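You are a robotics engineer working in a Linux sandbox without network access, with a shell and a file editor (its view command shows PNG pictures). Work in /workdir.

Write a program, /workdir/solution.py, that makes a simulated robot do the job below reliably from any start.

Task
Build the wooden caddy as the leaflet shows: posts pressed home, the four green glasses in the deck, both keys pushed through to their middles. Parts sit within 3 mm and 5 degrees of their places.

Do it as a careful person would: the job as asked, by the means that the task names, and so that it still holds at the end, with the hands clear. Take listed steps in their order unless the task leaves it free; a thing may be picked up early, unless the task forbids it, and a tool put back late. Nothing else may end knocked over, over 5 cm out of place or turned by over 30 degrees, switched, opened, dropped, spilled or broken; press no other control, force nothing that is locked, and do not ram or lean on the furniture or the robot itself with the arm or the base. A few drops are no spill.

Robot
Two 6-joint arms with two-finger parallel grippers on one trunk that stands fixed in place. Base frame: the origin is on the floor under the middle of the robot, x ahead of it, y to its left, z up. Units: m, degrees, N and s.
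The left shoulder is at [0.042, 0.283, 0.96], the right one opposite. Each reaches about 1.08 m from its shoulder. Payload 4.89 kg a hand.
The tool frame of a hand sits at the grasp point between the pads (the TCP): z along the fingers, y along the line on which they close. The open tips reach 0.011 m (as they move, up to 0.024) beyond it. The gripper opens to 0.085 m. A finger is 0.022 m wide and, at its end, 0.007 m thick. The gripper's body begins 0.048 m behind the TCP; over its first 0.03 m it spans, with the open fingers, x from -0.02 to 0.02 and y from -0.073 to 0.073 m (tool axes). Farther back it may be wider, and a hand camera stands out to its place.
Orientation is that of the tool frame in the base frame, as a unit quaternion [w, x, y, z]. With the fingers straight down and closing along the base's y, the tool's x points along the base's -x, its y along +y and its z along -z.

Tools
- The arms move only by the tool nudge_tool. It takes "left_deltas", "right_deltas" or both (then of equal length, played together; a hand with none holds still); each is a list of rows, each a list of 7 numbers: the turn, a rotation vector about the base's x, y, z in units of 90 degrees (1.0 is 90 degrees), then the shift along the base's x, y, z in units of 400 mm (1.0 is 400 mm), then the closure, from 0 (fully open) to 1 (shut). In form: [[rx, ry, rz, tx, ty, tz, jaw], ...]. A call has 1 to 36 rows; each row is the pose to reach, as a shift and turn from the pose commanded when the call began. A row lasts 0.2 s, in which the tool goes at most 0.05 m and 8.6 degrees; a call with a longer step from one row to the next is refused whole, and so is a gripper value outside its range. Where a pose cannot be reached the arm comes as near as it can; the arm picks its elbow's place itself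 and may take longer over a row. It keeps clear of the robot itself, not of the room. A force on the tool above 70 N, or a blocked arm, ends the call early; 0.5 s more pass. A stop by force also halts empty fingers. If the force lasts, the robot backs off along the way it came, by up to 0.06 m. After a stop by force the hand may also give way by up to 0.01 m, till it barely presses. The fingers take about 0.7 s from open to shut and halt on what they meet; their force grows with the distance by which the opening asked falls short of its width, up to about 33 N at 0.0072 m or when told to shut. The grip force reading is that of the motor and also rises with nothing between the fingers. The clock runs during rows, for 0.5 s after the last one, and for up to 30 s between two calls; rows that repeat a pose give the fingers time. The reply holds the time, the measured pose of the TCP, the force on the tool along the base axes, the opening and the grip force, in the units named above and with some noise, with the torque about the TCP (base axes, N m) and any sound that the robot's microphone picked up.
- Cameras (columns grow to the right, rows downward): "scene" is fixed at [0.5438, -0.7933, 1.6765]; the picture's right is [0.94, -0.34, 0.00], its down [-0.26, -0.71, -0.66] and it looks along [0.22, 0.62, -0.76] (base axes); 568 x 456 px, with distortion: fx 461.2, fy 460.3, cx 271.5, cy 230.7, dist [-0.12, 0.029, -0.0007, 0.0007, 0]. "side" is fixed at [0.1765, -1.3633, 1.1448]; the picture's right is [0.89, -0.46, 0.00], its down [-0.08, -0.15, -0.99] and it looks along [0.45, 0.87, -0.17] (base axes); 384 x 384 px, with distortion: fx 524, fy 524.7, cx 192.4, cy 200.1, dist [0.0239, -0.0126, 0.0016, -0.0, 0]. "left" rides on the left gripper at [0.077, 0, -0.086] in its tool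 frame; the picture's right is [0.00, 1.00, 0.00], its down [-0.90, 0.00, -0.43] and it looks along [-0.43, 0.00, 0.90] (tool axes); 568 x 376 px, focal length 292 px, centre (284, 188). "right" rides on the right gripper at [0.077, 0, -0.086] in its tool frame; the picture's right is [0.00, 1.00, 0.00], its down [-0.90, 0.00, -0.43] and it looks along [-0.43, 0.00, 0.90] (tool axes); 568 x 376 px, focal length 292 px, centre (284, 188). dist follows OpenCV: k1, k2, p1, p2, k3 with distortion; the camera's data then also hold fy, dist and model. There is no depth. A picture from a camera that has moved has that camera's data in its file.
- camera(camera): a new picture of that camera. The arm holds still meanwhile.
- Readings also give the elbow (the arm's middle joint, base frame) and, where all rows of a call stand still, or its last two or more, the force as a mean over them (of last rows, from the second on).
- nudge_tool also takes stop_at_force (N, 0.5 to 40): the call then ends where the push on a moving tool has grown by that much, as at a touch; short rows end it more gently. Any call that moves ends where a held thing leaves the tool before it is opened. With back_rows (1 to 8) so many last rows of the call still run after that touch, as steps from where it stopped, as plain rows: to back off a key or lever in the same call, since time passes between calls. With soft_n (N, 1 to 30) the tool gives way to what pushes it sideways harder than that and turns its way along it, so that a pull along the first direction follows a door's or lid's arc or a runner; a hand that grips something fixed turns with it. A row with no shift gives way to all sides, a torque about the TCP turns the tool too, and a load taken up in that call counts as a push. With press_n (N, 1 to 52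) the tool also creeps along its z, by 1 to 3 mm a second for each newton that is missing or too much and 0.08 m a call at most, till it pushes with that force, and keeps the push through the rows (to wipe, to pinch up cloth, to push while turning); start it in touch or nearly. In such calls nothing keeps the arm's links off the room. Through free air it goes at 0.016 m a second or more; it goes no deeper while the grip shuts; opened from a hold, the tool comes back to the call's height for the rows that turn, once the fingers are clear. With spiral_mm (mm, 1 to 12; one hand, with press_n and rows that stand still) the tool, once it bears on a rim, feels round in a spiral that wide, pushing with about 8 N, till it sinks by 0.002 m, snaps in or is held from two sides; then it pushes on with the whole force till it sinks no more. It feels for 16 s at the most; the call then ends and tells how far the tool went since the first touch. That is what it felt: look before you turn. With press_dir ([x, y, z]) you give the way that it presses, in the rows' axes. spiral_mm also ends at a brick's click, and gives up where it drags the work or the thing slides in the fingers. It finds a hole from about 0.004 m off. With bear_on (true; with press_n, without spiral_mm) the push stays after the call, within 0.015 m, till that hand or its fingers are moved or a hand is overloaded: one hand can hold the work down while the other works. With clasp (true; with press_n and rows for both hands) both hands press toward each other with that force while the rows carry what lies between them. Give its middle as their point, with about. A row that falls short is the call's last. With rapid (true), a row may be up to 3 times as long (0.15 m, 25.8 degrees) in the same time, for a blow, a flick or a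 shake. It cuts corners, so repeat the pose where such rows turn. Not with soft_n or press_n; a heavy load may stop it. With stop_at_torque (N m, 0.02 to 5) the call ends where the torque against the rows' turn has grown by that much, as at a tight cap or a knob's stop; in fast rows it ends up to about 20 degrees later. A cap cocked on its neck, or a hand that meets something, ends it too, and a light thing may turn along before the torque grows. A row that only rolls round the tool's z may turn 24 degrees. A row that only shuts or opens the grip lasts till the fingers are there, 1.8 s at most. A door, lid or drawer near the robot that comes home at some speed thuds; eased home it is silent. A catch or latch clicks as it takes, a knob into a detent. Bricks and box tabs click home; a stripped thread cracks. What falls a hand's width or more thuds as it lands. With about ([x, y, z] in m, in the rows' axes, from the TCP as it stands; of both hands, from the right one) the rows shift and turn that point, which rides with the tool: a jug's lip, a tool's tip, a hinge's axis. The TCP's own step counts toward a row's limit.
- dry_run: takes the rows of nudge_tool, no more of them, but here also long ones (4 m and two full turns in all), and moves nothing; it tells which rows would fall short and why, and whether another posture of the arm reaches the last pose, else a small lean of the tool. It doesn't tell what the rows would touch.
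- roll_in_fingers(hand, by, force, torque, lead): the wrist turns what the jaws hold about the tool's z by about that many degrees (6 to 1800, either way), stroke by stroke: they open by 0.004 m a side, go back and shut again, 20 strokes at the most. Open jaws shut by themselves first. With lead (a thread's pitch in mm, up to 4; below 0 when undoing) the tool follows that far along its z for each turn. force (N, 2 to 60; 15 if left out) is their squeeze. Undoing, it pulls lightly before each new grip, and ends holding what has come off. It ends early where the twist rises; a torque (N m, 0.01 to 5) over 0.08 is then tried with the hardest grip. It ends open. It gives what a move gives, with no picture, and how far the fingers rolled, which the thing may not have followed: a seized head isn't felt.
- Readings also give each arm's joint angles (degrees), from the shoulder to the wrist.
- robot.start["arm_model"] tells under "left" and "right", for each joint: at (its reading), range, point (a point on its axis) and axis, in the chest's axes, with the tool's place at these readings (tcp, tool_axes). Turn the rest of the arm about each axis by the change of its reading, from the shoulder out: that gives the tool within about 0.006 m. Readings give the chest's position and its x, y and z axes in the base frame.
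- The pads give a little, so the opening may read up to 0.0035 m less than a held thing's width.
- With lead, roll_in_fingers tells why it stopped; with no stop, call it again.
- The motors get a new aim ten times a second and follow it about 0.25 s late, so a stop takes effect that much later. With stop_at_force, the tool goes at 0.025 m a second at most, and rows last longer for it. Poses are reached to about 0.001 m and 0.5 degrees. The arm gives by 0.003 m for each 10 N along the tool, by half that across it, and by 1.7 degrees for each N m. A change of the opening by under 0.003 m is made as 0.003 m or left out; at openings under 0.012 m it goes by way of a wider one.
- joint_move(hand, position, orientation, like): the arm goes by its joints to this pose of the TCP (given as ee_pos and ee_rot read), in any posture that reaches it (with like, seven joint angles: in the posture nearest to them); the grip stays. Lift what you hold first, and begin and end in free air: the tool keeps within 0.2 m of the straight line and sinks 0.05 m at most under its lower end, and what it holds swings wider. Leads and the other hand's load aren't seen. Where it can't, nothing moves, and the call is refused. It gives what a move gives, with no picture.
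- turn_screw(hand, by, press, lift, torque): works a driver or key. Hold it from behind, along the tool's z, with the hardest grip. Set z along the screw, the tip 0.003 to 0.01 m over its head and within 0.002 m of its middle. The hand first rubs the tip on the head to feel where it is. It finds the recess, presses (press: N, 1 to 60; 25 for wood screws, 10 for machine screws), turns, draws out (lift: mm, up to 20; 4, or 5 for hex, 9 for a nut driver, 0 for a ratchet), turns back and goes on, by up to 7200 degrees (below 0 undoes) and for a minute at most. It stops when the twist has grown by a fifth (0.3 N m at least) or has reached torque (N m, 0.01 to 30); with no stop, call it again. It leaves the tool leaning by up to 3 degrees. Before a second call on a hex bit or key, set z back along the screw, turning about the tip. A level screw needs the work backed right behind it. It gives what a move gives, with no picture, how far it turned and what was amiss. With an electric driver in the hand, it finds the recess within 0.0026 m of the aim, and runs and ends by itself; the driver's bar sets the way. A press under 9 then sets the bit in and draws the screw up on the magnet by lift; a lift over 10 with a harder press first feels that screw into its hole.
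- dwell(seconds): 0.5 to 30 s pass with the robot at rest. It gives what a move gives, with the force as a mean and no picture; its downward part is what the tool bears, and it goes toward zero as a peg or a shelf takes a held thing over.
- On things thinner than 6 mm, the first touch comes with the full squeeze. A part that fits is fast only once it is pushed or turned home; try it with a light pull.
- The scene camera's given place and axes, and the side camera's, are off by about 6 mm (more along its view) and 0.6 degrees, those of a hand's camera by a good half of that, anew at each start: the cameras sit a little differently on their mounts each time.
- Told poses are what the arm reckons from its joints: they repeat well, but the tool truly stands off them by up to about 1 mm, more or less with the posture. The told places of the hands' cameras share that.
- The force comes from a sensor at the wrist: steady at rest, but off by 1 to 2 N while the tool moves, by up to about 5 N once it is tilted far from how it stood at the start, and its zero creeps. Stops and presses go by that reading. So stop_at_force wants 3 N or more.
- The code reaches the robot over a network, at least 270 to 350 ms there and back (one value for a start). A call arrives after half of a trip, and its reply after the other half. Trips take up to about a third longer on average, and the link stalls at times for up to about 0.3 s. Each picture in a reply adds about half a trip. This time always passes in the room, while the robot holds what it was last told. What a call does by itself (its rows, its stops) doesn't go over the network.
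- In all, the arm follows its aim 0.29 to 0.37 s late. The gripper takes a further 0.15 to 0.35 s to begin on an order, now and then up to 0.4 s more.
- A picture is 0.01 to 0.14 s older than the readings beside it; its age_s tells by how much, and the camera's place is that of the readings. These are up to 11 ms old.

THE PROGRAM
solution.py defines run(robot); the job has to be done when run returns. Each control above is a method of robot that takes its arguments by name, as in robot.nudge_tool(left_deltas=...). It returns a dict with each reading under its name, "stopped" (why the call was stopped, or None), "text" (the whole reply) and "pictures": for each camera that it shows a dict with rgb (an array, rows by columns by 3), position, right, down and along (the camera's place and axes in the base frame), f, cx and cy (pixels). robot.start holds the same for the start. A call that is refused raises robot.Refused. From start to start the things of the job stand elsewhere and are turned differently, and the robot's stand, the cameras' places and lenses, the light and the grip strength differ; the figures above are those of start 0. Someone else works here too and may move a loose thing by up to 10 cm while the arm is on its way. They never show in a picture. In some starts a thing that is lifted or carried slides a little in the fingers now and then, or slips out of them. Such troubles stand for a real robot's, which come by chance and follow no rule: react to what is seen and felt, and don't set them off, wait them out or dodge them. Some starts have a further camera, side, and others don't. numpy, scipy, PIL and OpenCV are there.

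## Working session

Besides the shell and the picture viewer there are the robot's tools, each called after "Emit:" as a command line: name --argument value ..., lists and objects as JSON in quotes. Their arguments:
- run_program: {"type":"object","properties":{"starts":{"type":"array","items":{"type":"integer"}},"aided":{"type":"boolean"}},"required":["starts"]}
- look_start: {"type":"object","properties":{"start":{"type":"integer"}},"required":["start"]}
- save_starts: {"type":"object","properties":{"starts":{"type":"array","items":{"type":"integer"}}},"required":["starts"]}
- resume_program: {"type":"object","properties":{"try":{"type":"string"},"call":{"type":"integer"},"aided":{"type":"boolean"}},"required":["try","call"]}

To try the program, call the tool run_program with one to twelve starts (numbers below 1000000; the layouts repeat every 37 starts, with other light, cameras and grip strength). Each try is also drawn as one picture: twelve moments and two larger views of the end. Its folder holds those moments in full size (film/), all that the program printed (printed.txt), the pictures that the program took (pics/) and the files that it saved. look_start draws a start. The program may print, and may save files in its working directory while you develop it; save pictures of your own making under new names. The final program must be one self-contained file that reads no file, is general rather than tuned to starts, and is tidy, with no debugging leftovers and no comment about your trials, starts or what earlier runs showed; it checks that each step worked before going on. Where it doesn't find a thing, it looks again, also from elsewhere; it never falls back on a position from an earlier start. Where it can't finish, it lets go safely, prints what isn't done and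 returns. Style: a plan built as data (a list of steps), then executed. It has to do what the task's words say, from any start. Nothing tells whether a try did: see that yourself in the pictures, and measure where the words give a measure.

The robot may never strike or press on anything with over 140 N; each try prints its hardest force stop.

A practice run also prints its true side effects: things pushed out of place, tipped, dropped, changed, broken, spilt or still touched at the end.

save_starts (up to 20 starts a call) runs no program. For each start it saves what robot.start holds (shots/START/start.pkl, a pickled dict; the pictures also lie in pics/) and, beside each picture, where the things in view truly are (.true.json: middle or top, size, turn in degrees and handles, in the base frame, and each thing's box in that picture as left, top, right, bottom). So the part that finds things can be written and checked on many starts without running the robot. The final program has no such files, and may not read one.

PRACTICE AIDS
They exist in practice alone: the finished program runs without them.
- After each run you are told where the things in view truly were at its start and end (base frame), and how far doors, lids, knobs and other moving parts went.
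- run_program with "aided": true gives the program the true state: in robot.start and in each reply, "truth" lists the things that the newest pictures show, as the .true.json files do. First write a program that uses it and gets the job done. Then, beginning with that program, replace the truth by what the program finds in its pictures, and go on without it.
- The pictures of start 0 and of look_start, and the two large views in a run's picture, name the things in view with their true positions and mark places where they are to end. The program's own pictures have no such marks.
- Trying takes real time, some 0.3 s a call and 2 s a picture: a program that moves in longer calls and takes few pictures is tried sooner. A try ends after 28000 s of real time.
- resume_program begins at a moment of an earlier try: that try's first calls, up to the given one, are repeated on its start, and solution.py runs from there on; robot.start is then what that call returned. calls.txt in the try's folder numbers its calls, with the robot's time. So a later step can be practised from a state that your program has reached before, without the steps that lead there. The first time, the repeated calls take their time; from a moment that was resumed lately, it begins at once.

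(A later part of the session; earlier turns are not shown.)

```bash
cd /workdir; cat src/p3_vision.py
```

```text
# ------------------------------------------------------------------ pictures

TONES = np.array([[0.33, 0.33, 0.33], [0.9, 0, -0.9], [0.7, -1.4, 0.7]], np.float32)
DIRECTIONS = 8
# Ellipses (middle, half axes) of redness and yellowness in percent, counted from the board's grey.
COLOURS = {"grey": [((0, 0), (4, 4))],
           "wood": [((31, 20), (9, 13)), ((16, 6), (9, 5))],  # plain and with a sheen
           "pale": [((9, 17), (4, 6))],
           "green": [((-4, 3.5), (4, 2.2)), ((12, 11), (8, 8))]}  # before the board and before wood


def ramp(values, low, high):
    return np.clip((values - low) / (high - low), 0, 1)


def saturate(contrast):
    return contrast ** 3 / (contrast ** 3 + 0.55 ** 3)


def direction_bin(vectors):
    return np.round(azimuth_of(vectors) * DIRECTIONS / 180).astype(int) % DIRECTIONS


def sample(image, pixels):
    return cv2.remap(image, pixels.astype(np.float32), None, cv2.INTER_CUBIC, borderMode=cv2.BORDER_REPLICATE)


class Picture:
    """A hand camera's picture with its edges, its colours and what stood in its way."""

    def __init__(self, arm, shot):
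        told = frame(np.transpose([shot["right"], shot["down"], shot["along"]]), shot["position"] - arm.camera_bias)
        self.arm, self.rgb = arm, shot["rgb"]
        self.tool = self.told_tool = told @ inverse(CAMERA_MOUNT)
        self.focal, self.centre = shot["f"], np.array([shot["cx"], shot["cy"]]) - 0.5
        self.size = np.array(self.rgb.shape[1::-1])
        self.fingers = [(self.tool, finger_solids(arm.gap)), (arm.other.pose, finger_solids(arm.other.gap))]
        self.other_arm = arm.other.balls(arm.other.pose)
        self.spread_edges = {}

    @property
    def camera(self):
        return self.tool @ self.arm.mount

    @cached_property
    def gradients(self):
        """Slopes of brightness and of two hues along columns and rows, scaled to the noise."""
        tones = cv2.GaussianBlur(self.rgb.astype(np.float32) @ TONES.T, (0, 0), 0.7)
        level = 8 * np.sqrt(cv2.GaussianBlur(tones[..., 0], (0, 0), 8) + 15)[..., None]
        return [cv2.Sobel(tones, cv2.CV_32F, *order) / level for order in ((1, 0), (0, 1))]

    @cached_property
    def hues(self):
        """Redness and yellowness, which shadows leave nearly unchanged."""
        rgb = cv2.GaussianBlur(self.rgb.astype(np.float32), (0, 0), 0.8)
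        return 100 * (rgb[..., :2] - rgb[..., 1:]) / (rgb[..., :2] + rgb[..., 1:] + 12)

    @cached_property
    def open_view(self):
        """Mask of the pixels that show no part of the robot."""
        pixels = grid(*[np.arange(1.5, size, 4) for size in self.size])
        rays = np.column_stack([(pixels - self.centre) / self.focal, np.ones(len(pixels))])
        free = self.sees(apply(self.camera, rays)).reshape(-1, len(np.unique(pixels[:, 1])))
        return cv2.resize(free.T.astype(np.uint8), self.size, interpolation=cv2.INTER_NEAREST) > 0

    def grey(self):
        """The hue that this camera gives to bright colourless things."""
        plain = self.open_view & (norm(self.hues) < 14)
        brightness = self.rgb.mean(-1)
        return np.median(self.hues[plain & (brightness > 0.7 * np.percentile(brightness[plain], 90))], 0)

    def colour(self, name, cells):
        hues = self.hues[cells] - self.arm.grey
        return np.max([ramp(norm((hues - middle) / half), 1.4, 0.8) for middle, half in COLOURS[name]], 0)

    def edges(self, reach):
        """For each direction and pixel, how clear an edge (0 to 255) runs that way within reach pixels."""
        if reach not in self.spread_edges:
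            if reach:
                disc = cv2.getStructuringElement(cv2.MORPH_ELLIPSE, (2 * reach + 1,) * 2)
                maps = [cv2.GaussianBlur(cv2.dilate(plane, disc), (0, 0), 0.7 * reach) for plane in self.edges(0)]
            else:
                across, down = self.gradients
                doubled = ((down - 1j * across) ** 2).sum(-1)
                contrast = np.sqrt(np.abs(doubled)) + 1e-6
                crest = 255 * saturate(contrast) * (contrast / cv2.dilate(contrast, None)) ** 2
                maps = [crest * np.maximum(np.cos(np.angle(doubled) - 2 * np.pi * k / DIRECTIONS), 0) ** 2
                        for k in range(DIRECTIONS)]
            self.spread_edges[reach] = np.array(maps, np.uint8)
        return self.spread_edges[reach]

    def project(self, points):
        local = apply(inverse(self.camera), points)
        return self.centre + self.focal * local[..., :2] / np.maximum(local[..., 2:], MM)

    def inside(self, pixels):
        return ((pixels > 3) & (pixels < self.size - 4)).all(-1)

    def cells(self, pixels):
        whole = np.clip(pixels + 0.5, 0, self.size - 1).astype(int)
        return whole[..., 1], whole[..., 0]

    def sees(self, points, parts=()):
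        """Which points lie in the picture, hidden neither by the robot nor by the parts."""
        eye = self.camera[:3, 3]
        free = self.inside(self.project(points))
        blockers = [(pose, solids, 1.5 * MM) for pose, solids in self.fingers]
        for pose, solids, spare in blockers + [(part.pose, part.shape.solids, -0.4 * MM) for part in parts]:
            if len(solids) and free.any():
                back, (middles, halves) = inverse(pose), np.swapaxes(solids, 0, 1)[:, :, None]
                free[free] = ~box_blocks((middles, halves + spare), apply(back, eye), apply(back, points[free])).any(0)
        free[free] = ~balls_block(*self.other_arm, eye, points[free])
        return free

    def bare(self, points, part):
        """Which sight lines pass by this part and by all other parts, down to the board or the table."""
        rays = unit(points - self.camera[:3, 3])
        missed = part.distance(points + np.linspace(-0.05, 0.05, 15)[:, None, None] * rays).min(0) > MM
        return missed & self.sees(points + rays, self.arm.room.known(but=[self.arm.room.board]))

    def outline(self, part):
        """The part's edge points in sight, with their tangents and inward ways (base axes)."""
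        points, tangents, inward = part.shape.outline(apply(inverse(part.pose), self.camera[:3, 3]))
        points = apply(part.pose, points)
        seen = self.sees(points, [part, *self.arm.room.known(but=[part])])
        return points[seen], rotate(part.pose, tangents[seen]), rotate(part.pose, inward[seen])

    def trace(self, points, tangents):
        pixels = self.project(points)
        return pixels, unit(self.project(points + MM * tangents) - pixels)

    def edge_offsets(self, pixels, normals, reach):
        """Distance (pixels) along each normal to the likeliest edge, and how clear that edge is."""
        steps = np.arange(-2 * reach - 0.5, 2 * reach + 0.6, 0.5)
        probes = pixels[:, None] + steps[:, None] * normals[:, None]
        across, down = (sample(gradient, probes) for gradient in self.gradients)
        cosine, sine = normals.T[..., None, None]
        contrast, skew = norm(across * cosine + down * sine), norm(down * cosine - across * sine)
        before, here, after = contrast[:, :-2], contrast[:, 1:-1], contrast[:, 2:]
        clarity = saturate(here) * ((here > before) & (here >= after) & (here > 2 * skew[:, 1:-1]))
        best = np.arange(len(pixels)), (clarity * here ** 0.3 * np.exp(-0.5 * (steps[1:-1] / reach) ** 2)).argmax(1)
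        fraction = (after - before)[best] / np.maximum((2 * here - before - after)[best], 1e-6)
        return steps[1:-1][best[1]] + np.clip(fraction, -1, 1) / 4, clarity[best]


# ------------------------------------------------------------------ fitting shapes to pictures

def freedom(degrees, millimetres, axes=np.eye(4)):
    """Six steps, one a column, by which a pose may typically be off: turns and shifts along the axes."""
    sizes = np.concatenate([np.radians(np.broadcast_to(degrees, 3)), np.broadcast_to(millimetres, 3) * MM])
    return np.kron(np.eye(2), axes[:3, :3]) * sizes


class Body:
    """Parts that are fitted as one, turning about a pivot, and how far they may be off."""

    def __init__(self, parts, spread, pivot=None):
        self.parts, self.spread = parts, spread
        self.pivot = shift(parts[0].middle if pivot is None else pivot)
        self.local = [inverse(self.pivot) @ part.pose for part in parts]
        self.amounts = np.zeros(6)

    def placed(self, amounts):
        return nudged(self.pivot, amounts @ self.spread.T)

    def move(self, amounts):
        self.amounts = amounts
        for part, local in zip(self.parts, self.local):
            part.pose = self.placed(amounts) @ local

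    def outline(self, picture):
        return np.concatenate([picture.outline(part) for part in self.parts], 1)


def climb(body, pictures, reaches=(4, 2, 1, 0), tries=250):
    """Random search, from coarse to fine, for the pose whose edges the pictures show best."""
    random = np.random.default_rng(0)
    covariance = np.eye(6) * 1.5
    for reach in reaches:
        views = []
        for picture in pictures:
            points, tangents, _ = body.outline(picture)
            thinned = slice(None, None, len(points) // 150 + 1)
            bins = direction_bin(picture.trace(points[thinned], tangents[thinned])[1])
            views.append((picture, apply(inverse(body.placed(body.amounts)), points[thinned]), bins))
        count = sum(len(bins) for _, _, bins in views)
        best = middle = body.amounts
        for _ in range(3 if count else 0):
            amounts = np.vstack([best, middle, random.multivariate_normal(middle, covariance, tries)])
            poses = body.placed(amounts)
            scores = sum(picture.edges(reach)[(bins, *picture.cells(picture.project(apply(poses, points))))].sum(1)
                         for picture, points, bins in views) / (255 * count) - 0.002 * norm(amounts) ** 2
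            elite = amounts[np.argsort(-scores)[:tries // 10]]
            best, middle, covariance = elite[0], elite.mean(0), 0.3 * covariance + 0.7 * np.cov(elite.T)
        body.move(best)


def adjust(bodies, pictures, reaches=(2, 1.5, 1, 1), mounts=False):
    """Least squares fit of the bodies' edges. The first picture fixes the frame; the others may be
    a little off, as the arms' readings are. With mounts, the cameras' mounts are fitted too."""
    arms = list(dict.fromkeys(picture.arm for picture in pictures)) if mounts else []
    columns = {thing: slice(6 * i, 6 * i + 6) for i, thing in enumerate([*bodies, *pictures, *arms])}
    sways = [freedom(0.05, 0.5) * (1 if mounts or i else 0.01) for i in range(len(pictures))]
    amounts = np.zeros(6 * len(columns))
    for body in bodies:
        amounts[columns[body]] = body.amounts
    for picture, sway in zip(pictures, sways):
        amounts[columns[picture]] = np.linalg.solve(sway, step_between(picture.told_tool, picture.tool))
    for arm in arms:
        amounts[columns[arm]] = np.linalg.solve(freedom(0.4, 3), step_between(CAMERA_MOUNT, arm.mount))
    for reach in reaches:
        information, pull = np.eye(len(amounts)), -amounts
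        for (picture, sway), body in itertools.product(zip(pictures, sways), bodies):
            points, tangents, _ = body.outline(picture)
            if not len(points):
                continue
            pixels, ways = picture.trace(points, tangents)
            normals = ways[:, ::-1] * [1, -1]
            offsets, clarity = picture.edge_offsets(pixels, normals, reach)
            camera = picture.camera
            local = apply(inverse(camera), points)
            slope = np.column_stack([normals, -(normals * local[:, :2]).sum(1) / local[:, 2]])
            slope = rotate(camera, slope) * picture.focal / local[:, 2:]

            def effect(pivot, spread):
                return np.hstack([np.cross(points - pivot[:3, 3], slope), slope]) @ spread

            rows = np.zeros((len(points), len(amounts)))
            rows[:, columns[body]] = effect(body.placed(body.amounts), body.spread)
            rows[:, columns[picture]] = -effect(picture.tool, sway)
            if mounts:
                rows[:, columns[picture.arm]] = -effect(camera, freedom(0.4, 3, picture.tool))
            weighted = rows.T * clarity / (1 + (2 * offsets / reach) ** 2)
            information, pull = information + weighted @ rows, pull + weighted @ offsets
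        amounts = amounts + np.linalg.solve(information, pull)
        for body in bodies:
            body.move(amounts[columns[body]])
        for picture, sway in zip(pictures, sways):
            picture.tool = nudged(picture.told_tool, sway @ amounts[columns[picture]])
        for arm in arms:
            arm.mount = nudged(CAMERA_MOUNT, freedom(0.4, 3) @ amounts[columns[arm]])


def likeness(part, pictures):
    """How well (0 to 1) the pictures bear out the part's lengthwise edges, cross edges and colour."""
    edges, lengthwise, within, around = [], [], [], [0.0]
    for picture in pictures:
        points, tangents, inward = picture.outline(part)
        pixels, ways = picture.trace(points, tangents)
        edges.extend(picture.edges(1)[(direction_bin(ways), *picture.cells(pixels))] / 255)
        lengthwise.extend(np.abs(tangents @ part.pose[:3, 0]) > 0.9)
        beside = points - 4.5 * MM * inward
        for values, probes in (within, points + 3.5 * MM * inward), (around, beside[picture.bare(beside, part)]):
            values.extend(picture.colour(part.shape.colour, picture.cells(picture.project(probes))))
    if len(edges) < 10:
        return 0.0
    groups = [np.compress(np.equal(lengthwise, kind), edges) for kind in set(lengthwise)]
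    shown = np.average([np.log(group.mean() + 0.01) for group in groups], weights=[len(g) ** 0.5 for g in groups])
    return np.exp(shown) * ramp(np.mean(within), -0.2, 0.5) * ramp(np.mean(around), 1.3, 0.2)


def fit(part, pictures, spread, reaches=(4, 2, 1, 0)):
    body = Body([part], spread)
    climb(body, pictures, reaches)
    adjust([body], pictures)


def calibrate(parts, pictures):
    """Finds how the cameras sit on the hands, from pictures of the same flat parts from several sides."""
    for picture in pictures:
        kit = Body(parts, freedom(0.3, 4), picture.camera[:3, 3])
        climb(kit, [picture], (6, 3, 1))
        picture.tool = kit.pivot @ inverse(kit.placed(kit.amounts)) @ picture.tool
        kit.move(np.zeros(6))
    bodies = [Body([part], freedom((0.05, 0.05, 2), (5, 5, 1))) for part in parts]
    adjust(bodies, pictures, (4, 3, 3, 2, 1.5, 1, 1), mounts=True)


# ------------------------------------------------------------------ searching

CELL = 3 * MM


def top_view(pictures, colour, corner, counts):
    """Maps of a level plane as the pictures show it: edges for each direction, and last the colour."""
    points = corner + CELL * grid(range(counts[0]), range(counts[1]), [0])
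    sums, weights = np.zeros((DIRECTIONS + 1, len(points)), np.float32), np.full(len(points), 0.2)
    for picture in pictures:
        pixels = picture.project(points)
        seen = np.flatnonzero(picture.inside(pixels) & picture.open_view[picture.cells(pixels)])
        if len(seen):
            cells = picture.cells(pixels[seen])
            edges = picture.edges(int(np.clip(CELL * picture.focal / (picture.camera[2, 3] - corner[2]), 2, 4)))
            along_x, along_y = (picture.project(points[seen] + MM * axis) - pixels[seen] for axis in (X, Y))
            for k, way in enumerate(heading(np.arange(DIRECTIONS) * 180 / DIRECTIONS)):
                sums[k, seen] += edges[(direction_bin(way[0] * along_x + way[1] * along_y), *cells)] / 255
            sums[-1, seen] += picture.colour(colour, cells)
            weights[seen] += 1
    return ((sums + 0.06) / weights).astype(np.float32).reshape(-1, *counts)


def proposals(shape, stance, level, pictures, region):
    """The likeliest poses of a shape in a stance, anywhere in the region (least and most x and y)."""
    points, tangents, inward = shape.outline(apply(inverse(stance), 9 * Z))
    points, tangents, inward = apply(stance, points), rotate(stance, tangents), rotate(stance, inward)
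    chosen = np.flatnonzero((np.abs(points[:, 2] - level) < 2.5 * MM) | (shape is GLASS and stance[2, 0] < 0.5))
    chosen = chosen[np.abs(tangents[chosen, 2]) < 0.7]
    chosen = chosen[np.linspace(0, len(chosen) - 1, 64).astype(int)]
    points, tangents, within = points[chosen], tangents[chosen], (points + 4.5 * MM * inward)[chosen[::3]]
    radius = norm(points[:, :2]).max()
    rim, (rows, columns) = int(radius / CELL) + 3, np.ceil((region[1] - region[0]) / CELL).astype(int)
    maps = top_view(pictures, shape.colour, np.array([*(region[0] - rim * CELL), level]),
                    (rows + 2 * rim, columns + 2 * rim))

    def mean_at(planes, places):
        total = np.zeros((rows, columns), np.float32)
        for plane, (i, j) in zip(planes, rim + np.round(places[:, :2] / CELL).astype(int)):
            total += maps[plane, i:i + rows, j:j + columns]
        return total / len(places)

    is_round = shape is GLASS and stance[2, 0] > 0.5
    yaws = turn(Z, np.linspace(0, 360, 1 if is_round else 4 * int(min(radius / CELL, 36)), endpoint=False))
    best, best_yaw = np.zeros((rows, columns), np.float32), np.zeros((rows, columns), int)
    for index, yaw in enumerate(yaws):
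        score = (mean_at(direction_bin(rotate(yaw, tangents)), rotate(yaw, points))
                 * ramp(mean_at([-1] * len(within), rotate(yaw, within)), -0.3, 0.7))
        best_yaw[score > best] = index
        best = np.maximum(best, score)
    peaks = np.argwhere((best == cv2.dilate(best, np.ones((7, 7)))) & (best > 0.25))
    peaks = peaks[np.argsort(-best[tuple(peaks.T)])[:30]]
    return [shift([*(region[0] + CELL * peak), 0]) @ yaws[best_yaw[tuple(peak)]] @ stance for peak in peaks]


def rests(part, room, leeway):
    """Whether the part would be borne on both sides of its middle without sticking in anything."""
    skin = apply(part.pose, np.vstack([part.shape.skin * [1, share, share] for share in (1, 0.5, 0)]))
    gaps = np.min([skin[:, 2] - room.table, *(other.distance(skin) for other in room.known(but=[part]))], 0)
    bearings = (skin[gaps < leeway] - part.middle)[:, :2] @ part.pose[:2, 0]
    return abs(gaps.min()) < leeway and bearings.min() < leeway and bearings.max() > -leeway


def share_seen(part, picture):
    facing = part.shape.outline(apply(inverse(part.pose), picture.camera[:3, 3]))[0]
    return len(picture.outline(part)[0]) / len(facing)


def showing(part, pictures):
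    """The nearest few of the pictures that show most of the part."""
    shares = np.array([share_seen(part, picture) for picture in pictures])
    good = [picture for picture, share in zip(pictures, shares) if share > max(0.4, 0.6 * shares.max())]
    return sorted(good, key=lambda picture: norm(picture.camera[:3, 3] - part.middle))[:4]


def candidates(shape, room, pictures, region, floor, lean):
    """Fitted poses, with their likeness, of such parts resting at about the height of that floor."""
    found = []
    for stance, level in shape.stances:
        poses = proposals(shape, shift(floor * Z) @ stance, floor + level, pictures, region)
        poses = [pose for pose in poses if rests(Part(shape, pose), room, (3 + 3 * lean) * MM)][:6]
        if shape is GLASS and stance[2, 0] < 0.5:
            poses += [nudged(pose, np.array([0, 0, np.pi, 0, 0, 0])) for pose in poses]
        for pose in poses:
            part = Part(shape, pose)
            views = showing(part, pictures)
            if views:
                fit(part, views, freedom((lean, lean, 0.16 / shape.half[0]), (3, 3, lean), turn(Z, azimuth_of(pose[:3, 0]))))
                found.append((likeness(part, views), part.pose))
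    return found
```

```bash
cd /workdir; cat src/p4_job.py; cat dev/hooks.py
```

```text
# ------------------------------------------------------------------ the plan

@dataclass
class Kind:
    """How parts of one shape are gripped and put in. Lengths in mm, angles in degrees."""
    shape: object
    places: tuple  # where along it the fingers may close, the best first
    depths: tuple  # how far the finger tips may reach past that place, the best first
    tilts: tuple  # least, best and most lean of the hand toward the part's +x end
    rolls: int  # how many turns about its length leave it the same
    reversible: bool  # whether its two ends are alike
    way: np.ndarray  # the direction in which it goes in, in the axes of the caddy's base
    travel: float  # from its first touch to its seat
    force: float  # N; a harder push on the way means that it is caught

    @property
    def symmetries(self):
        turns = turn(X, np.arange(self.rolls) * 360 / self.rolls)
        return np.concatenate([turns, turn(Z, 180) @ turns]) if self.reversible else turns


@dataclass(eq=False)
class Step:
    name: str
    kind: Kind
    seat: np.ndarray  # in the axes of the caddy's base


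POSTS = Kind(POST, (10, 20, 0, 30, -15), (6, 3, 0, -2), (10, 35, 65), 2, False, -Z, 13, 6)
DECKS = Kind(DECK, (0, 12, -12, 25, -25, 45, -45), (11, 8, 5, 2), (-30, 0, 30), 2, True, -Z, 133, 8)
GLASSES = Kind(GLASS, (18, 10, 0, -10), (9, 5), (0, 90, 180), 24, False, -Z, 34, 5)
HANDLES = Kind(HANDLE, (0, 15, -15, 30, -30, 50, -50), (12, 9, 6, 3), (-40, 0, 40), 2, True, -Z, 37, 8)
KEYS = Kind(KEY, (-23, -25, -21), (5, 3, 1, -1), (-60, -30, 0), 4, True, -Y, 39, 10)

PLAN = [
    Step("right post", POSTS, shift(np.array([POST_PLACES[0], 0, 83]) * MM) @ UPRIGHT),
    Step("left post", POSTS, shift(np.array([POST_PLACES[1], 0, 83]) * MM) @ UPRIGHT),
    Step("deck", DECKS, shift(40 * MM * Z)),
    *[Step(f"glass {number}", GLASSES, shift(np.array([place, 0, 42]) * MM) @ UPRIGHT)
      for number, place in enumerate(GLASS_PLACES[::-1], 1)],
    Step("handle", HANDLES, shift(138 * MM * Z)),
    Step("left key", KEYS, shift(np.array([POST_PLACES[1], 0, 150]) * MM) @ turn(Z, -90)),
    Step("right key", KEYS, shift(np.array([POST_PLACES[0], 0, 150]) * MM) @ turn(Z, -90)),
]
ATTEMPTS = 8
SURE, LIKELY = 0.5, 0.38  # likeness
APPROACH = shift(-0.06 * Z)


def note(*words):
    pass


def leftward(pose):
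    return pose if pose[1, 0] > 0 else pose @ turn(Z, 180)


def grasps(kind, pose):
    """Tool poses (in the part's axes) that grip a part lying in that pose, and how poor each is."""
    least, best, most = kind.tilts
    place, depth, tilt, side = grid(kind.places, kind.depths, np.arange(least, most + 1, 5), (0, 180)).T
    poses = (shift(np.outer(place * MM, X)) @ turn(Y, tilt) @ DOWN @ turn(Z, side)
             @ shift(np.outer(depth * MM - tip_reach(kind.shape.width), Z)))
    costs = np.abs(place - kind.places[0]) / 40 + (kind.depths[0] - depth) / 8 + ((tilt - best) / 35) ** 2
    if kind is POSTS:
        costs += side / 90  # the camera should face the tenon
    poses, costs = (kind.symmetries[:, None] @ poses).reshape(-1, 4, 4), np.tile(costs, len(kind.symmetries))
    slant = np.abs(poses[:, :3, 1] @ pose[2, :3])
    usable = (slant < slant.min() + 0.1) & (poses[:, :3, 2] @ pose[2, :3] < -0.3)
    return poses[usable], costs[usable]


def strain(arm, poses):
    """A cost that grows toward the limits of the arm's reach."""
    slack = arm.slack(poses)
    return np.where((slack > 1) & (poses[..., 2, 2] < -0.15), np.exp(-np.maximum(slack, 0) / 8), np.inf)


class Job:
    def __init__(self, robot):
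        self.room = Room()
        self.arms = left, right = Arm(robot, "left", self.room), Arm(robot, "right", self.room)
        left.other, right.other = right, left
        self.base = Part(BASE)
        self.room.parts = [self.base, *(Part(step.kind.shape) for step in PLAN)]
        self.fitted = {}

    # --- finding things

    def missing(self, shape=None):
        return [part for part in self.room.parts
                if part.pose is None and part.seat is None and shape in (None, part.shape)]

    def on_board(self, along, across):
        return apply(self.room.board.pose, np.array([along, across, 0.015]))

    def spot(self, shapes, pictures, least, lean=0.3):
        """Gives the missing parts of these shapes the best poses that the pictures bear out."""
        corners = np.array([self.on_board(*corner)[:2] for corner in grid((-0.55, 0.48), (-0.21, 0.29))])
        region = np.array([corners.min(0), corners.max(0)])
        for shape in shapes:
            found = []
            for height, enough in (9, 1), (19, 1), (0, SURE), (29, least):
                if self.missing(shape):
                    found += candidates(shape, self.room, pictures, region, self.room.table + height * MM, lean)
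                for value, pose in sorted(found, key=lambda entry: -entry[0]):
                    if value > enough and self.missing(shape) and rests(Part(shape, pose), self.room, 3 * MM):
                        self.missing(shape)[0].pose = pose
                        note("spot", shape.name, value, pose)

    def find_board(self):
        for ahead, aside in ((0.62, 0.2), (0.7, 0.28), (0.5, 0.24)):
            pictures = []
            for arm in self.arms:
                arm.go(shift([ahead, arm.sign * aside, 1.15]) @ turn(Y, 12) @ DOWN)
                pictures.append(arm.look())
                arm.grey = pictures[-1].grey()
            stance, level = BOARD.stances[0]
            for pose in proposals(BOARD, shift(TABLE_HEIGHT * Z) @ stance, TABLE_HEIGHT + level, pictures,
                                  np.array([[0.4, -0.3], [1.0, 0.3]]))[:1]:
                self.room.board.pose = leftward(pose)
                calibrate([self.room.board], pictures)
                note("board", likeness(self.room.board, pictures), self.room.board.pose)
                if likeness(self.room.board, pictures) > 0.3:
                    return pictures
            self.room.board.pose = None
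        raise Trouble("the work board is not to be seen")

    def survey(self):
        """Looks the board over from several sides, calibrates the cameras and finds the parts."""
        pictures = self.find_board()
        self.spot((DECK, BASE, POST, HANDLE), pictures, 0.3)
        for arm in self.arms:
            arm.other.park()
            for along, across, distance, azimuth, dip in SURVEY:
                azimuth *= arm.sign
                pictures.append(arm.view(self.on_board(arm.sign * along, across), distance, heading(azimuth, -dip),
                                         -azimuth))
        calibrate(self.room.known(but=[self.room.board]), pictures)
        fit(self.room.board, pictures, freedom((0.02, 0.02, 0.5), (3, 3, 1)))
        for part in self.room.known(but=[self.room.board]):
            if likeness(part, showing(part, pictures)) < SURE:
                part.lose()
        self.spot(SEARCH_ORDER, pictures, LIKELY)

    def look_at(self, point, distance, sight=-Z):
        """A picture of the point by the nearer free hand."""
        arm = min(self.arms, key=lambda arm: norm(arm.foot - point) + bool(arm.load))
        arm.other.park()
        arm.set_gap(FULL_GAP)
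        return arm.view(point, distance, sight)

    def search(self, shape):
        """Looks for the missing parts where they were last, then all over the board and around it."""
        self.room.wary = True
        pictures = []
        for part in self.missing():
            if part.last_seen is not None:
                point = np.array([*part.last_seen[:2], self.room.table + 0.02])
                pictures += [self.look_at(point, 0.27, heading(azimuth, -65)) for azimuth in (-70, 70)]
        if pictures:
            self.spot(SEARCH_ORDER, pictures, SURE, 3)
        for sight in (-Z, heading(0, -60)):
            if self.missing():
                for along, across in ((0.3, -0.07), (0.3, 0.13), (0.05, 0.13), (0.05, -0.07), (-0.15, 0.03),
                                      (-0.35, -0.07), (-0.35, 0.13)):
                    pictures.append(self.look_at(self.on_board(along, across), 0.3, sight))
                self.spot(SEARCH_ORDER, pictures, LIKELY, 3)
        if self.base.pose is None or not self.loose(shape):
            raise Trouble(f"the {self.missing()[0].shape.name} is not to be found")
        self.room.wary = False

    def loose(self, shape):
        return [part for part in self.room.known() if part.shape is shape and part.seat is None]

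    def settle_caddy(self):
        """Lets the base's x point to the left, and the fitted parts follow the base."""
        self.base.pose = leftward(self.base.pose)
        for part in self.fitted.values():
            part.pose = self.base.pose @ part.seat

    def caddy(self, scale=1.0):
        firm = [part for part in self.fitted.values() if part.shape is POST]
        return Body([self.base, *firm], scale * freedom((0.05, 0.05, 0.4), (1.2, 1.2, 0.4)))

    # --- choosing grips

    def way(self, step):
        return rotate(self.base.pose, step.kind.way)

    def targets(self, step):
        targets = self.base.pose @ step.seat @ step.kind.symmetries
        return targets

    def path(self, step, tools):
        """Tool poses along the way in, and away again, for tool poses at the seat."""
        backs = np.linspace(0, step.kind.travel * MM + 0.03, 4)
        return np.stack([*(shift(-back * self.way(step)) @ tools for back in backs),
                         tools @ shift(-0.025 * Z), tools @ APPROACH], -3)

    def can_place(self, arm, step, tools, part):
        return arm.clearance(self.path(step, tools), step.kind.shape.width + 7 * MM, [part], 0.01).min(-1) > 1.5 * MM

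    def opening_for(self, arm, kind, part, tools, ignore=()):
        """For each tool pose, the widest useful opening with which it can close in; else zero."""
        gaps = np.zeros(len(tools))
        closes = arm.clearance(tools, kind.shape.width, [part, *ignore], 0.01) > 1.2 * MM
        for spare in (0.024, 0.014, 0.007):
            todo = closes & (gaps == 0)
            if todo.any():
                way_in = tools[todo, None] @ shift(np.outer([0, -0.012, -0.03, -0.06], Z))
                free = arm.clearance(way_in, kind.shape.width + spare + 3 * MM, ignore, 0.01).min(-1)
                gaps[todo] = np.where(free > 1.2 * MM, kind.shape.width + spare, 0)
        return gaps

    def best_grip(self, arm, part, step):
        """The cheapest (cost, grasp, opening) with which the arm can both pick and fit the part."""
        local, costs = grasps(step.kind, part.pose)
        picks = part.pose @ local
        costs = costs + strain(arm, picks) + strain(arm, picks @ APPROACH) + strain(arm, shift(0.04 * Z) @ picks)
        local, picks, costs = (values[np.isfinite(costs)] for values in (local, picks, costs))
        places = self.targets(step) @ local[:, None]
        rolls = arm.solve(picks)[0][:, None, 5], arm.solve(places)[0][..., 5]
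        hovers = shift(-(step.kind.travel * MM + 0.03) * self.way(step)) @ places
        costs = (costs[:, None] + strain(arm, places) + strain(arm, hovers) + strain(arm, places @ APPROACH)
                 + (np.abs(rolls[0]) / 2 + np.abs(rolls[0] - rolls[1])) / 300)
        order = np.argsort(costs, None)[:min(np.isfinite(costs).sum(), 6000)]
        gaps = np.full(len(picks), np.nan)
        for first in range(0, len(order), 40):
            rows, columns = np.unravel_index(order[first:first + 40], costs.shape)
            new = np.unique(rows[np.isnan(gaps[rows])])
            gaps[new] = self.opening_for(arm, step.kind, part, picks[new])
            rows, columns = rows[gaps[rows] > 0], columns[gaps[rows] > 0]
            for index in np.flatnonzero(self.can_place(arm, step, places[rows, columns], part))[:1]:
                return costs[rows[index], columns[index]], local[rows[index]], gaps[rows[index]]
        return np.inf, None, None

    # --- handling

    def fetch(self, step):
        """Picks up a part for the step and returns the arm that holds it."""
        options = [(*self.best_grip(arm, part, step), arm, part)
                   for arm in self.arms for part in self.loose(step.kind.shape)]
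        note("options", [option[0] for option in options])
        cost, grasp, gap, arm, part = min(options, key=lambda option: option[0])
        if grasp is None:
            raise Trouble(f"no hand can get a grip on the {step.kind.shape.name}")
        self.pick(arm, part, grasp, gap)
        return arm

    def pick(self, arm, part, grasp, gap):
        arm.other.park()
        arm.set_gap(FULL_GAP)
        arm.go(part.pose @ grasp @ APPROACH)
        picture = arm.look()
        before = part.pose
        fit(part, [picture], freedom((0.3, 0.3, 0.05 / part.shape.half[0]), (1.5, 1.5, 0.4)))
        note("pick", arm.side, part.shape.name, likeness(part, [picture]), step_between(before, part.pose), part.pose @ grasp, gap)
        if likeness(part, [picture]) < 0.33:
            part.lose()
            raise Trouble(f"the {part.shape.name} is not where it was")
        arm.set_gap(gap)
        goal = part.pose @ grasp
        arm.line(goal @ shift(-0.045 * Z), 0.008)
        if arm.line(goal, 0.004, rest=1, stop_at_force=8)["stopped"]:
            arm.line(goal @ APPROACH)
            part.lose()
            raise Trouble(f"the fingers met something on their way to the {part.shape.name}")
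        arm.set_gap(0)
        note("gap", arm.gap)
        if not arm.holds(part.shape):
            arm.set_gap(gap)
            arm.line(goal @ APPROACH)
            part.lose()
            raise Trouble(f"the fingers missed the {part.shape.name}")
        arm.load, arm.grip = part, inverse(grasp)
        arm.line(shift(0.04 * Z) @ arm.aim, 0.008)
        arm.check_load()

    def measure(self, arm, pictures):
        """Finds how the load lies in the fingers and where the caddy stands, as this arm reckons."""
        part, tool = arm.load, pictures[0].tool
        wobble = 2 if part.shape is GLASS else 0.4
        before, base = arm.grip, self.base.pose
        for scale in (1, 3):
            part.pose = tool @ arm.grip
            bodies = [Body([part], freedom((wobble, 3 * scale, wobble), (2.5 * scale, 0.5, 2.5 * scale), tool),
                           apply(tool, 0.012 * Z)), self.caddy(scale)]
            for body in bodies:
                climb(body, pictures, (4 * scale, 3, 1, 0))
            adjust(bodies, pictures)
            self.settle_caddy()
            note("measure", likeness(part, pictures), likeness(self.base, pictures),
                 step_between(before, inverse(pictures[0].tool) @ part.pose), step_between(base, self.base.pose))
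            if min(likeness(part, pictures), likeness(self.base, pictures)) > LIKELY:
                break
        arm.grip = inverse(pictures[0].tool) @ part.pose

    def target_for(self, arm, step):
        """The seat, out of the equal ones, that suits the present grip best."""
        targets = self.targets(step)
        tools = targets @ inverse(arm.grip)
        costs = (strain(arm, self.path(step, tools)).sum(-1) / 2
                 + np.abs(arm.solve(tools)[0][:, 5] - arm.solve(arm.aim)[0][5]) / 300)
        costs[~self.can_place(arm, step, tools, arm.load)] = np.inf
        return step.seat @ step.kind.symmetries[costs.argmin()] if np.isfinite(costs.min()) else None

    def insert(self, arm, step, seat):
        """Brings the load before its seat, lines it up by sight and slides it in."""
        kind = step.kind

        def tool(back):
            return shift(-back * self.way(step)) @ self.base.pose @ seat @ inverse(arm.grip)

        back = kind.travel * MM + 0.025
        arm.go(tool(back))
        arm.reserved = self.path(step, tool(0)), FULL_GAP
        mouth = apply(self.base.pose @ step.seat, WATCH[kind.shape] * MM)
        watch = arm.other.view(mouth, 0.2 + kind.shape.half[0] * (kind.reversible) * 0.3, heading(35 * arm.sign, -40))
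        arm.reserved = None
        self.measure(arm, [arm.look(), watch])
        back = kind.travel * MM + 0.006
        for _ in range(4):
            arm.line(tool(back + 0.006), 0.006)
            arm.line(tool(back), 0.003)
            arm.check_load()
            own = arm.look()
            self.measure(arm, [own, arm.other.look()])
            lag = 0.7 * step_between(own.tool, arm.aim)
            note("lag", lag / 0.7, "move", step_between(own.tool, tool(back)))
            arm.line(nudged(tool(back - 0.004), lag), 0.002)
            note("entry", step_between(arm.pose, tool(back - 0.004)))
            reply = arm.line(nudged(tool(-0.003), lag), 0.003, rest=1, stop_at_force=kind.force)
            arm.check_load()
            short = (tool(0) - arm.pose)[:3, 3] @ self.way(step)
            note("slid", short / MM, arm.force, reply["stopped"], "snap" in reply["text"])
            if short < 3.5 * MM:
                return
            back = short + 0.006
            arm.line(shift(-0.006 * self.way(step)) @ arm.aim, 0.003)
        raise Trouble(f"the {kind.shape.name} does not go in")

    def release(self, arm):
        arm.load = None
        arm.set_gap(arm.gap + 7 * MM)
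        arm.line(arm.aim @ APPROACH, 0.008)

    def attempt(self, step):
        if self.missing():
            self.search(step.kind.shape)
        self.settle_caddy()
        arm = next((arm for arm in self.arms if arm.load), None) or self.fetch(step)
        part, seat = arm.load, self.target_for(arm, step)
        self.insert(arm, step, seat)
        if step.kind is POSTS:
            reply = arm.play([arm.aim] * 3, press_n=35, spiral_mm=1, press_dir=[0, 0, -1])
            note("press", reply["text"][-300:])
        self.release(arm)
        part.seat, self.fitted[step] = seat, part
        self.settle_caddy()
        pictures = [arm.look(), arm.other.look()]
        bodies = [Body([part], freedom(1, 1.5)), Body([self.base], freedom((0.05, 0.05, 0.4), (1.2, 1.2, 0.4)))]
        for body in bodies:
            climb(body, pictures)
        adjust(bodies, pictures)
        note("verify", step.name, likeness(part, pictures), step_between(self.base.pose @ seat, part.pose))
        self.settle_caddy()


SEARCH_ORDER = DECK, BASE, POST, HANDLE, KEY, GLASS
SURVEY = [(0.3, 0.11, 0.3, 0, 90), (0.3, -0.07, 0.3, 0, 90), (0.14, 0.03, 0.24, 0, 55), (0.12, 0.05, 0.24, -90, 55),
          (0.2, 0.03, 0.24, 90, 70), (0.0, 0.05, 0.22, -30, 80)]
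WATCH = {POST: -65 * X, DECK: 110 * Z, GLASS: 20 * X, HANDLE: 20 * Z, KEY: -15 * X}


def run(robot):
    job = Job(robot)
    job.survey()
    for step in PLAN[:8]:
        for _ in range(3):
            try:
                job.attempt(step)
                break
            except Trouble as trouble:
                print(f"{step.name}: {trouble}")
        else:
            break
    for arm in job.arms:
        arm.park()


# ---- DEV HOOKS
import pickle as _pk, time as _tm, traceback as _tb, os as _os
_LOG=[];_N=[0]
def _fmt(w):
    if isinstance(w,np.ndarray):
        if w.shape==(4,4): return 'p%s x%s z%s'%(_fmt((w[:3,3]*1000)),_fmt(w[:3,0]),_fmt(w[:3,2]))
        if w.shape==(6,): return '<%s|%s>'%(_fmt(np.degrees(w[:3]))[1:-1],_fmt(w[3:]*1000)[1:-1])
        return '['+' '.join(_fmt(x) for x in w)+']'
    if isinstance(w,(list,tuple)): return '['+' '.join(_fmt(x) for x in w)+']'
    if isinstance(w,(float,np.floating)): return '%.1f'%w if abs(w)>=10 else '%.2f'%w if abs(w)>=.1 or abs(w)<.005 else '%.3f'%w
    return str(w)
def note(*words):
    line='#%d '%_N[0]+' '.join(_fmt(w) for w in words)
    if _os.environ.get('REPLAY'): _print(line)
    else:
        with open('notes.txt','a') as f: f.write(line+'\n')
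import builtins as _b
_print=_b.print
def print(*a):
    if not _os.environ.get('REPLAY'): _print(*a)
    note('PRINT',*a)
class _Rec:
    def __init__(s,r):
        s.r=r;s.start=r.start;s.Refused=r.Refused;s.f=open('rec.pkl','wb');_pk.dump(dict(r.start),s.f)
    def __getattr__(s,n):
        def call(**k):
            o=getattr(s.r,n)(**k);_N[0]+=1;_pk.dump((n,k,dict(o)),s.f);s.f.flush()
            t=o['text']
            if 'heard' in t: note('HEARD',t[t.index('heard'):][:60].split('\n')[0])
            if o['stopped'] and 'stop_at_force' not in k: note('STOPPED',o['stopped'])
            if 'out of reach' in t: note('REACH')
            return o
        return call
_run=run
def run(robot):
    t=_tm.time();c=_tm.process_time()
    try: _run(_Rec(robot))
    except Exception: print(_tb.format_exc()[-900:])
    note('END real %.0f cpu %.0f'%(_tm.time()-t,_tm.process_time()-c))
```

```bash
cd /workdir; cat dev/replay.py dev/rec.py dev/lib.py dev/t6.py dev/build.sh dev/mont.py; ls runs; du -sh runs; df -h . | tail -1
```

```text
# replays a run's recorded replies through its own (or the present) code; keeps overlays of each likeness call
import sys,os,re
os.environ['REPLAY']='1'
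sys.path.insert(0,'/workdir/dev')
from rec import rec
exec(open('/workdir/dev/lib.py').read())
def replay(runname,upto=10**9,code=None,quiet=True):
    start,L=rec(runname);G=globals()
    if code: exec(open(code).read().split('# ---- DEV HOOKS')[0],G)
    exec(open('/workdir/dev/hooks.py').read(),G)
    if quiet: G['note']=lambda *a:None
    class Done(BaseException): pass
    class R:
        Refused=KeyError
        def __getattr__(s,n):
            def call(**k):
                if _N[0]+1>=min(len(L),upto+1): raise Done
                _N[0]+=1
                if L[_N[0]][0]!=n: _print('DIVERGED',_N[0]);raise Done
                return L[_N[0]][2]
            return call
    R.start=start;J=[];snaps={}
    oi=Job.__init__
    def init(s,r): oi(s,r);J.append(s)
    Job.__init__=init
    op=Picture.__init__
    def pinit(s,*a): op(s,*a);s.n=_N[0]
    Picture.__init__=pinit
    ol=likeness
    def lk(part,pics):
        if part in J[0].room.parts:
            for p in pics: snaps[p.n]=(p,[p.project(p.outline(q)[0]) for q in J[0].room.known()],part,part.pose)
        return ol(part,pics)
    G['likeness']=lk
    try: _run(R())
    except Done: pass
    return J[0],snaps,L
def over(snap,s=2,crop=None):
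    p,pts,part,pose=snap
    im=cv2.resize(np.clip(p.rgb[...,::-1]*(95/p.rgb.mean()),0,255).astype(np.uint8),None,fx=s,fy=s,interpolation=cv2.INTER_CUBIC)
    for q in np.vstack(pts): cv2.circle(im,tuple(np.round(((q+.5)*s-.5)*16).astype(int)),12,(0,255,0),-1,cv2.LINE_AA,4)
    if crop:
        c=np.clip(p.project(pose[:3,3])*s-crop/2,0,p.size*s-crop).astype(int);im=im[c[1]:c[1]+crop,c[0]:c[0]+crop]
    return im
import pickle
def rec(run):
    f=open(f'/workdir/runs/{run}/rec.pkl','rb');start=pickle.load(f);L=[None]
    try:
        while 1: L.append(pickle.load(f))
    except EOFError: pass
    return start,L
import sys,pickle,glob,time,os
sys.path.insert(0,'/workdir/dev')
from mont import mont
for f in sorted(glob.glob('/workdir/src/p*.py')): exec(compile(open(f).read(),f,'exec'))
np.set_printoptions(precision=2,suppress=True,linewidth=200)
class FakeRobot:
    def __init__(s,start): s.start=start
def load(s):
    D=pickle.load(open(f'/workdir/runs/008_start{s}/data.pkl','rb'))
    room=Room();rb=FakeRobot(D['start']);A={k:Arm(rb,k,room) for k in('left','right')};A['left'].other=A['right'];A['right'].other=A['left']
    P=[]
    for l in D['log']:
        a=A[l['side']];a.pose=l['pose'];a.gap=l['gap'];a.other.pose=l['other'];p=Picture(a,l['d']);p.tag=l['tag'];P.append(p)
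    T=[]
    for t in D['truth']:
        if not any(u['name']==t['name'] and norm(np.array(u['centre'])-t['centre'])<.01 for u in T): T.append(t)
    return room,A,P,T
def true_parts(T):
    out=[]
    for t in T:
        n=t['name'];c=np.array(t['centre'])
        if n in('caddy base','caddy deck','caddy handle'): out.append(Part({'base':BASE,'deck':DECK,'handle':HANDLE}[n[6:]],shift(c)@turn(Z,90)))
        if n=='caddy post': out.append(Part(POST,shift(c)))
        if n=='pale key': out.append(Part(KEY,shift(c)))
        if n=='green shot glass': out.append(Part(GLASS,shift(c)@(UPRIGHT if t['tilt']<20 else turn(Z,-90)@turn(Y,-GLASS.TAPER))))
        if 'board' in n: B=shift([*c[:2],.7645])@turn(Z,90)
    return B,out
def draw(p,parts,s=2,fingers=False,gain=None):
    im=cv2.resize(np.clip(p.rgb[...,::-1]*(gain or 95/p.rgb.mean()),0,255).astype(np.uint8),None,fx=s,fy=s,interpolation=cv2.INTER_CUBIC)
    for part in parts:
        for q in p.project(p.outline(part)[0]): cv2.circle(im,tuple(np.round(((q+.5)*s-.5)*16).astype(int)),12,(0,255,0),-1,cv2.LINE_AA,4)
    if fingers:
        for pose,sol in p.fingers:
            for b in sol:
                w=apply(pose,box_points(b,.004));w=w[apply(inverse(p.camera),w)[:,2]>.01]
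                if len(w)>2: cv2.polylines(im,[cv2.convexHull(((p.project(w)+.5)*s).astype(np.int32))],True,(255,255,0),1)
    return im
STARTS=[3,1,8,13,15,17,22,28,34,68]
exec(open('dev/lib.py').read())
os.environ['REPLAY']='1';exec(open('dev/hooks.py').read())
for s in map(int,sys.argv[1:]):
    room,A,P,T=load(s);B,parts=true_parts(T)
    job=Job(A['left'].robot)
    for p in P: p.arm=job.arms[p.arm.side=='right']
    for p in P[:2]: p.arm.grey=p.grey()
    t=time.time()
    st,lev=BOARD.stances[0];job.room.board.pose=leftward(proposals(BOARD,shift(.76*Z)@st,.76+lev,P[:2],np.array([[0.4,-0.3],[1.0,0.3]]))[0])
    calibrate([job.room.board],P[:2]);note('START',s,likeness(job.room.board,P[:2]),step_between(B,job.room.board.pose))
    job.spot((DECK,BASE,POST,HANDLE),P[:2],.3);note(time.time()-t)
    calibrate(job.room.known(but=[job.room.board]),P[:14]);fit(job.room.board,P[:14],freedom((0.02, 0.02, 0.5), (3, 3, 1)));note([step_between(min([q for q in parts if q.shape is p.shape],key=lambda q:norm(p.middle-q.middle)).pose,p.pose if p.shape is POST else leftward(p.pose)) for p in job.room.known()[1:4]]);note([likeness(p,showing(p,P[:14])) for p in job.room.known()],job.room.table,time.time()-t)
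    job.spot(SEARCH_ORDER,P[:14],LIKELY);note(time.time()-t)
    note('err',[min(norm(p.middle-q.middle) for q in parts if q.shape is p.shape)*1000 if p.pose is not None else 'MISSING' for p in job.room.parts]);job.settle_caddy()
    for step in PLAN if os.environ.get('PL') else []:
        t=time.time()
        options=[(*job.best_grip(arm,part,step),arm,part) for arm in job.arms for part in job.loose(step.kind.shape)]
        cost,grasp,gap,arm,part=min(options,key=lambda o:o[0])
        note(step.name,[o[0] for o in options],arm.side,gap,None if grasp is None else part.pose@grasp,time.time()-t)
        part.seat=step.seat;job.fitted[step]=part;job.settle_caddy()
cd /workdir; cat src/p*.py dev/hooks.py > solution.py; python3 -c "import ast;ast.parse(open('solution.py').read())"
import sys,pickle,numpy as np,cv2
def load(f):
    if f.endswith('.pkl'):
        o=pickle.load(open(f,'rb')); p=list(o['pictures'].values())[0]; return p['rgb'][...,::-1].copy()
    return cv2.imread(f)
def mont(ims,cols,s=1,out=None,labels=None):
    ims=[cv2.resize(i,None,fx=s,fy=s,interpolation=cv2.INTER_CUBIC if s>1 else cv2.INTER_AREA) for i in ims]
    h=max(i.shape[0] for i in ims);w=max(i.shape[1] for i in ims)
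    rows=-(-len(ims)//cols);M=np.zeros((rows*h,cols*w,3),np.uint8)
    for k,i in enumerate(ims):
        if i.ndim==2:i=np.dstack([i]*3)
        if labels: i=i.copy();cv2.putText(i,str(labels[k]),(4,14),0,0.45,(0,255,255),1)
        M[k//cols*h:k//cols*h+i.shape[0],k%cols*w:k%cols*w+i.shape[1]]=i
    cv2.imwrite(out or '/workdir/v/m.png',M)
if __name__=='__main__':
    mont([load(f) for f in sys.argv[4:]],int(sys.argv[2]),float(sys.argv[3]),sys.argv[1],[f.split('/')[-1] for f in sys.argv[4:]])
003_start4
004_start4
005_start4
006_start4
007_start3
008_start1
008_start13
008_start15
008_start17
008_start22
008_start28
008_start3
008_start34
008_start68
008_start8
009_start1
009_start3
010_start1
010_start3
523M	runs
/dev/vda        252G  2.1G   80G   3% /
```

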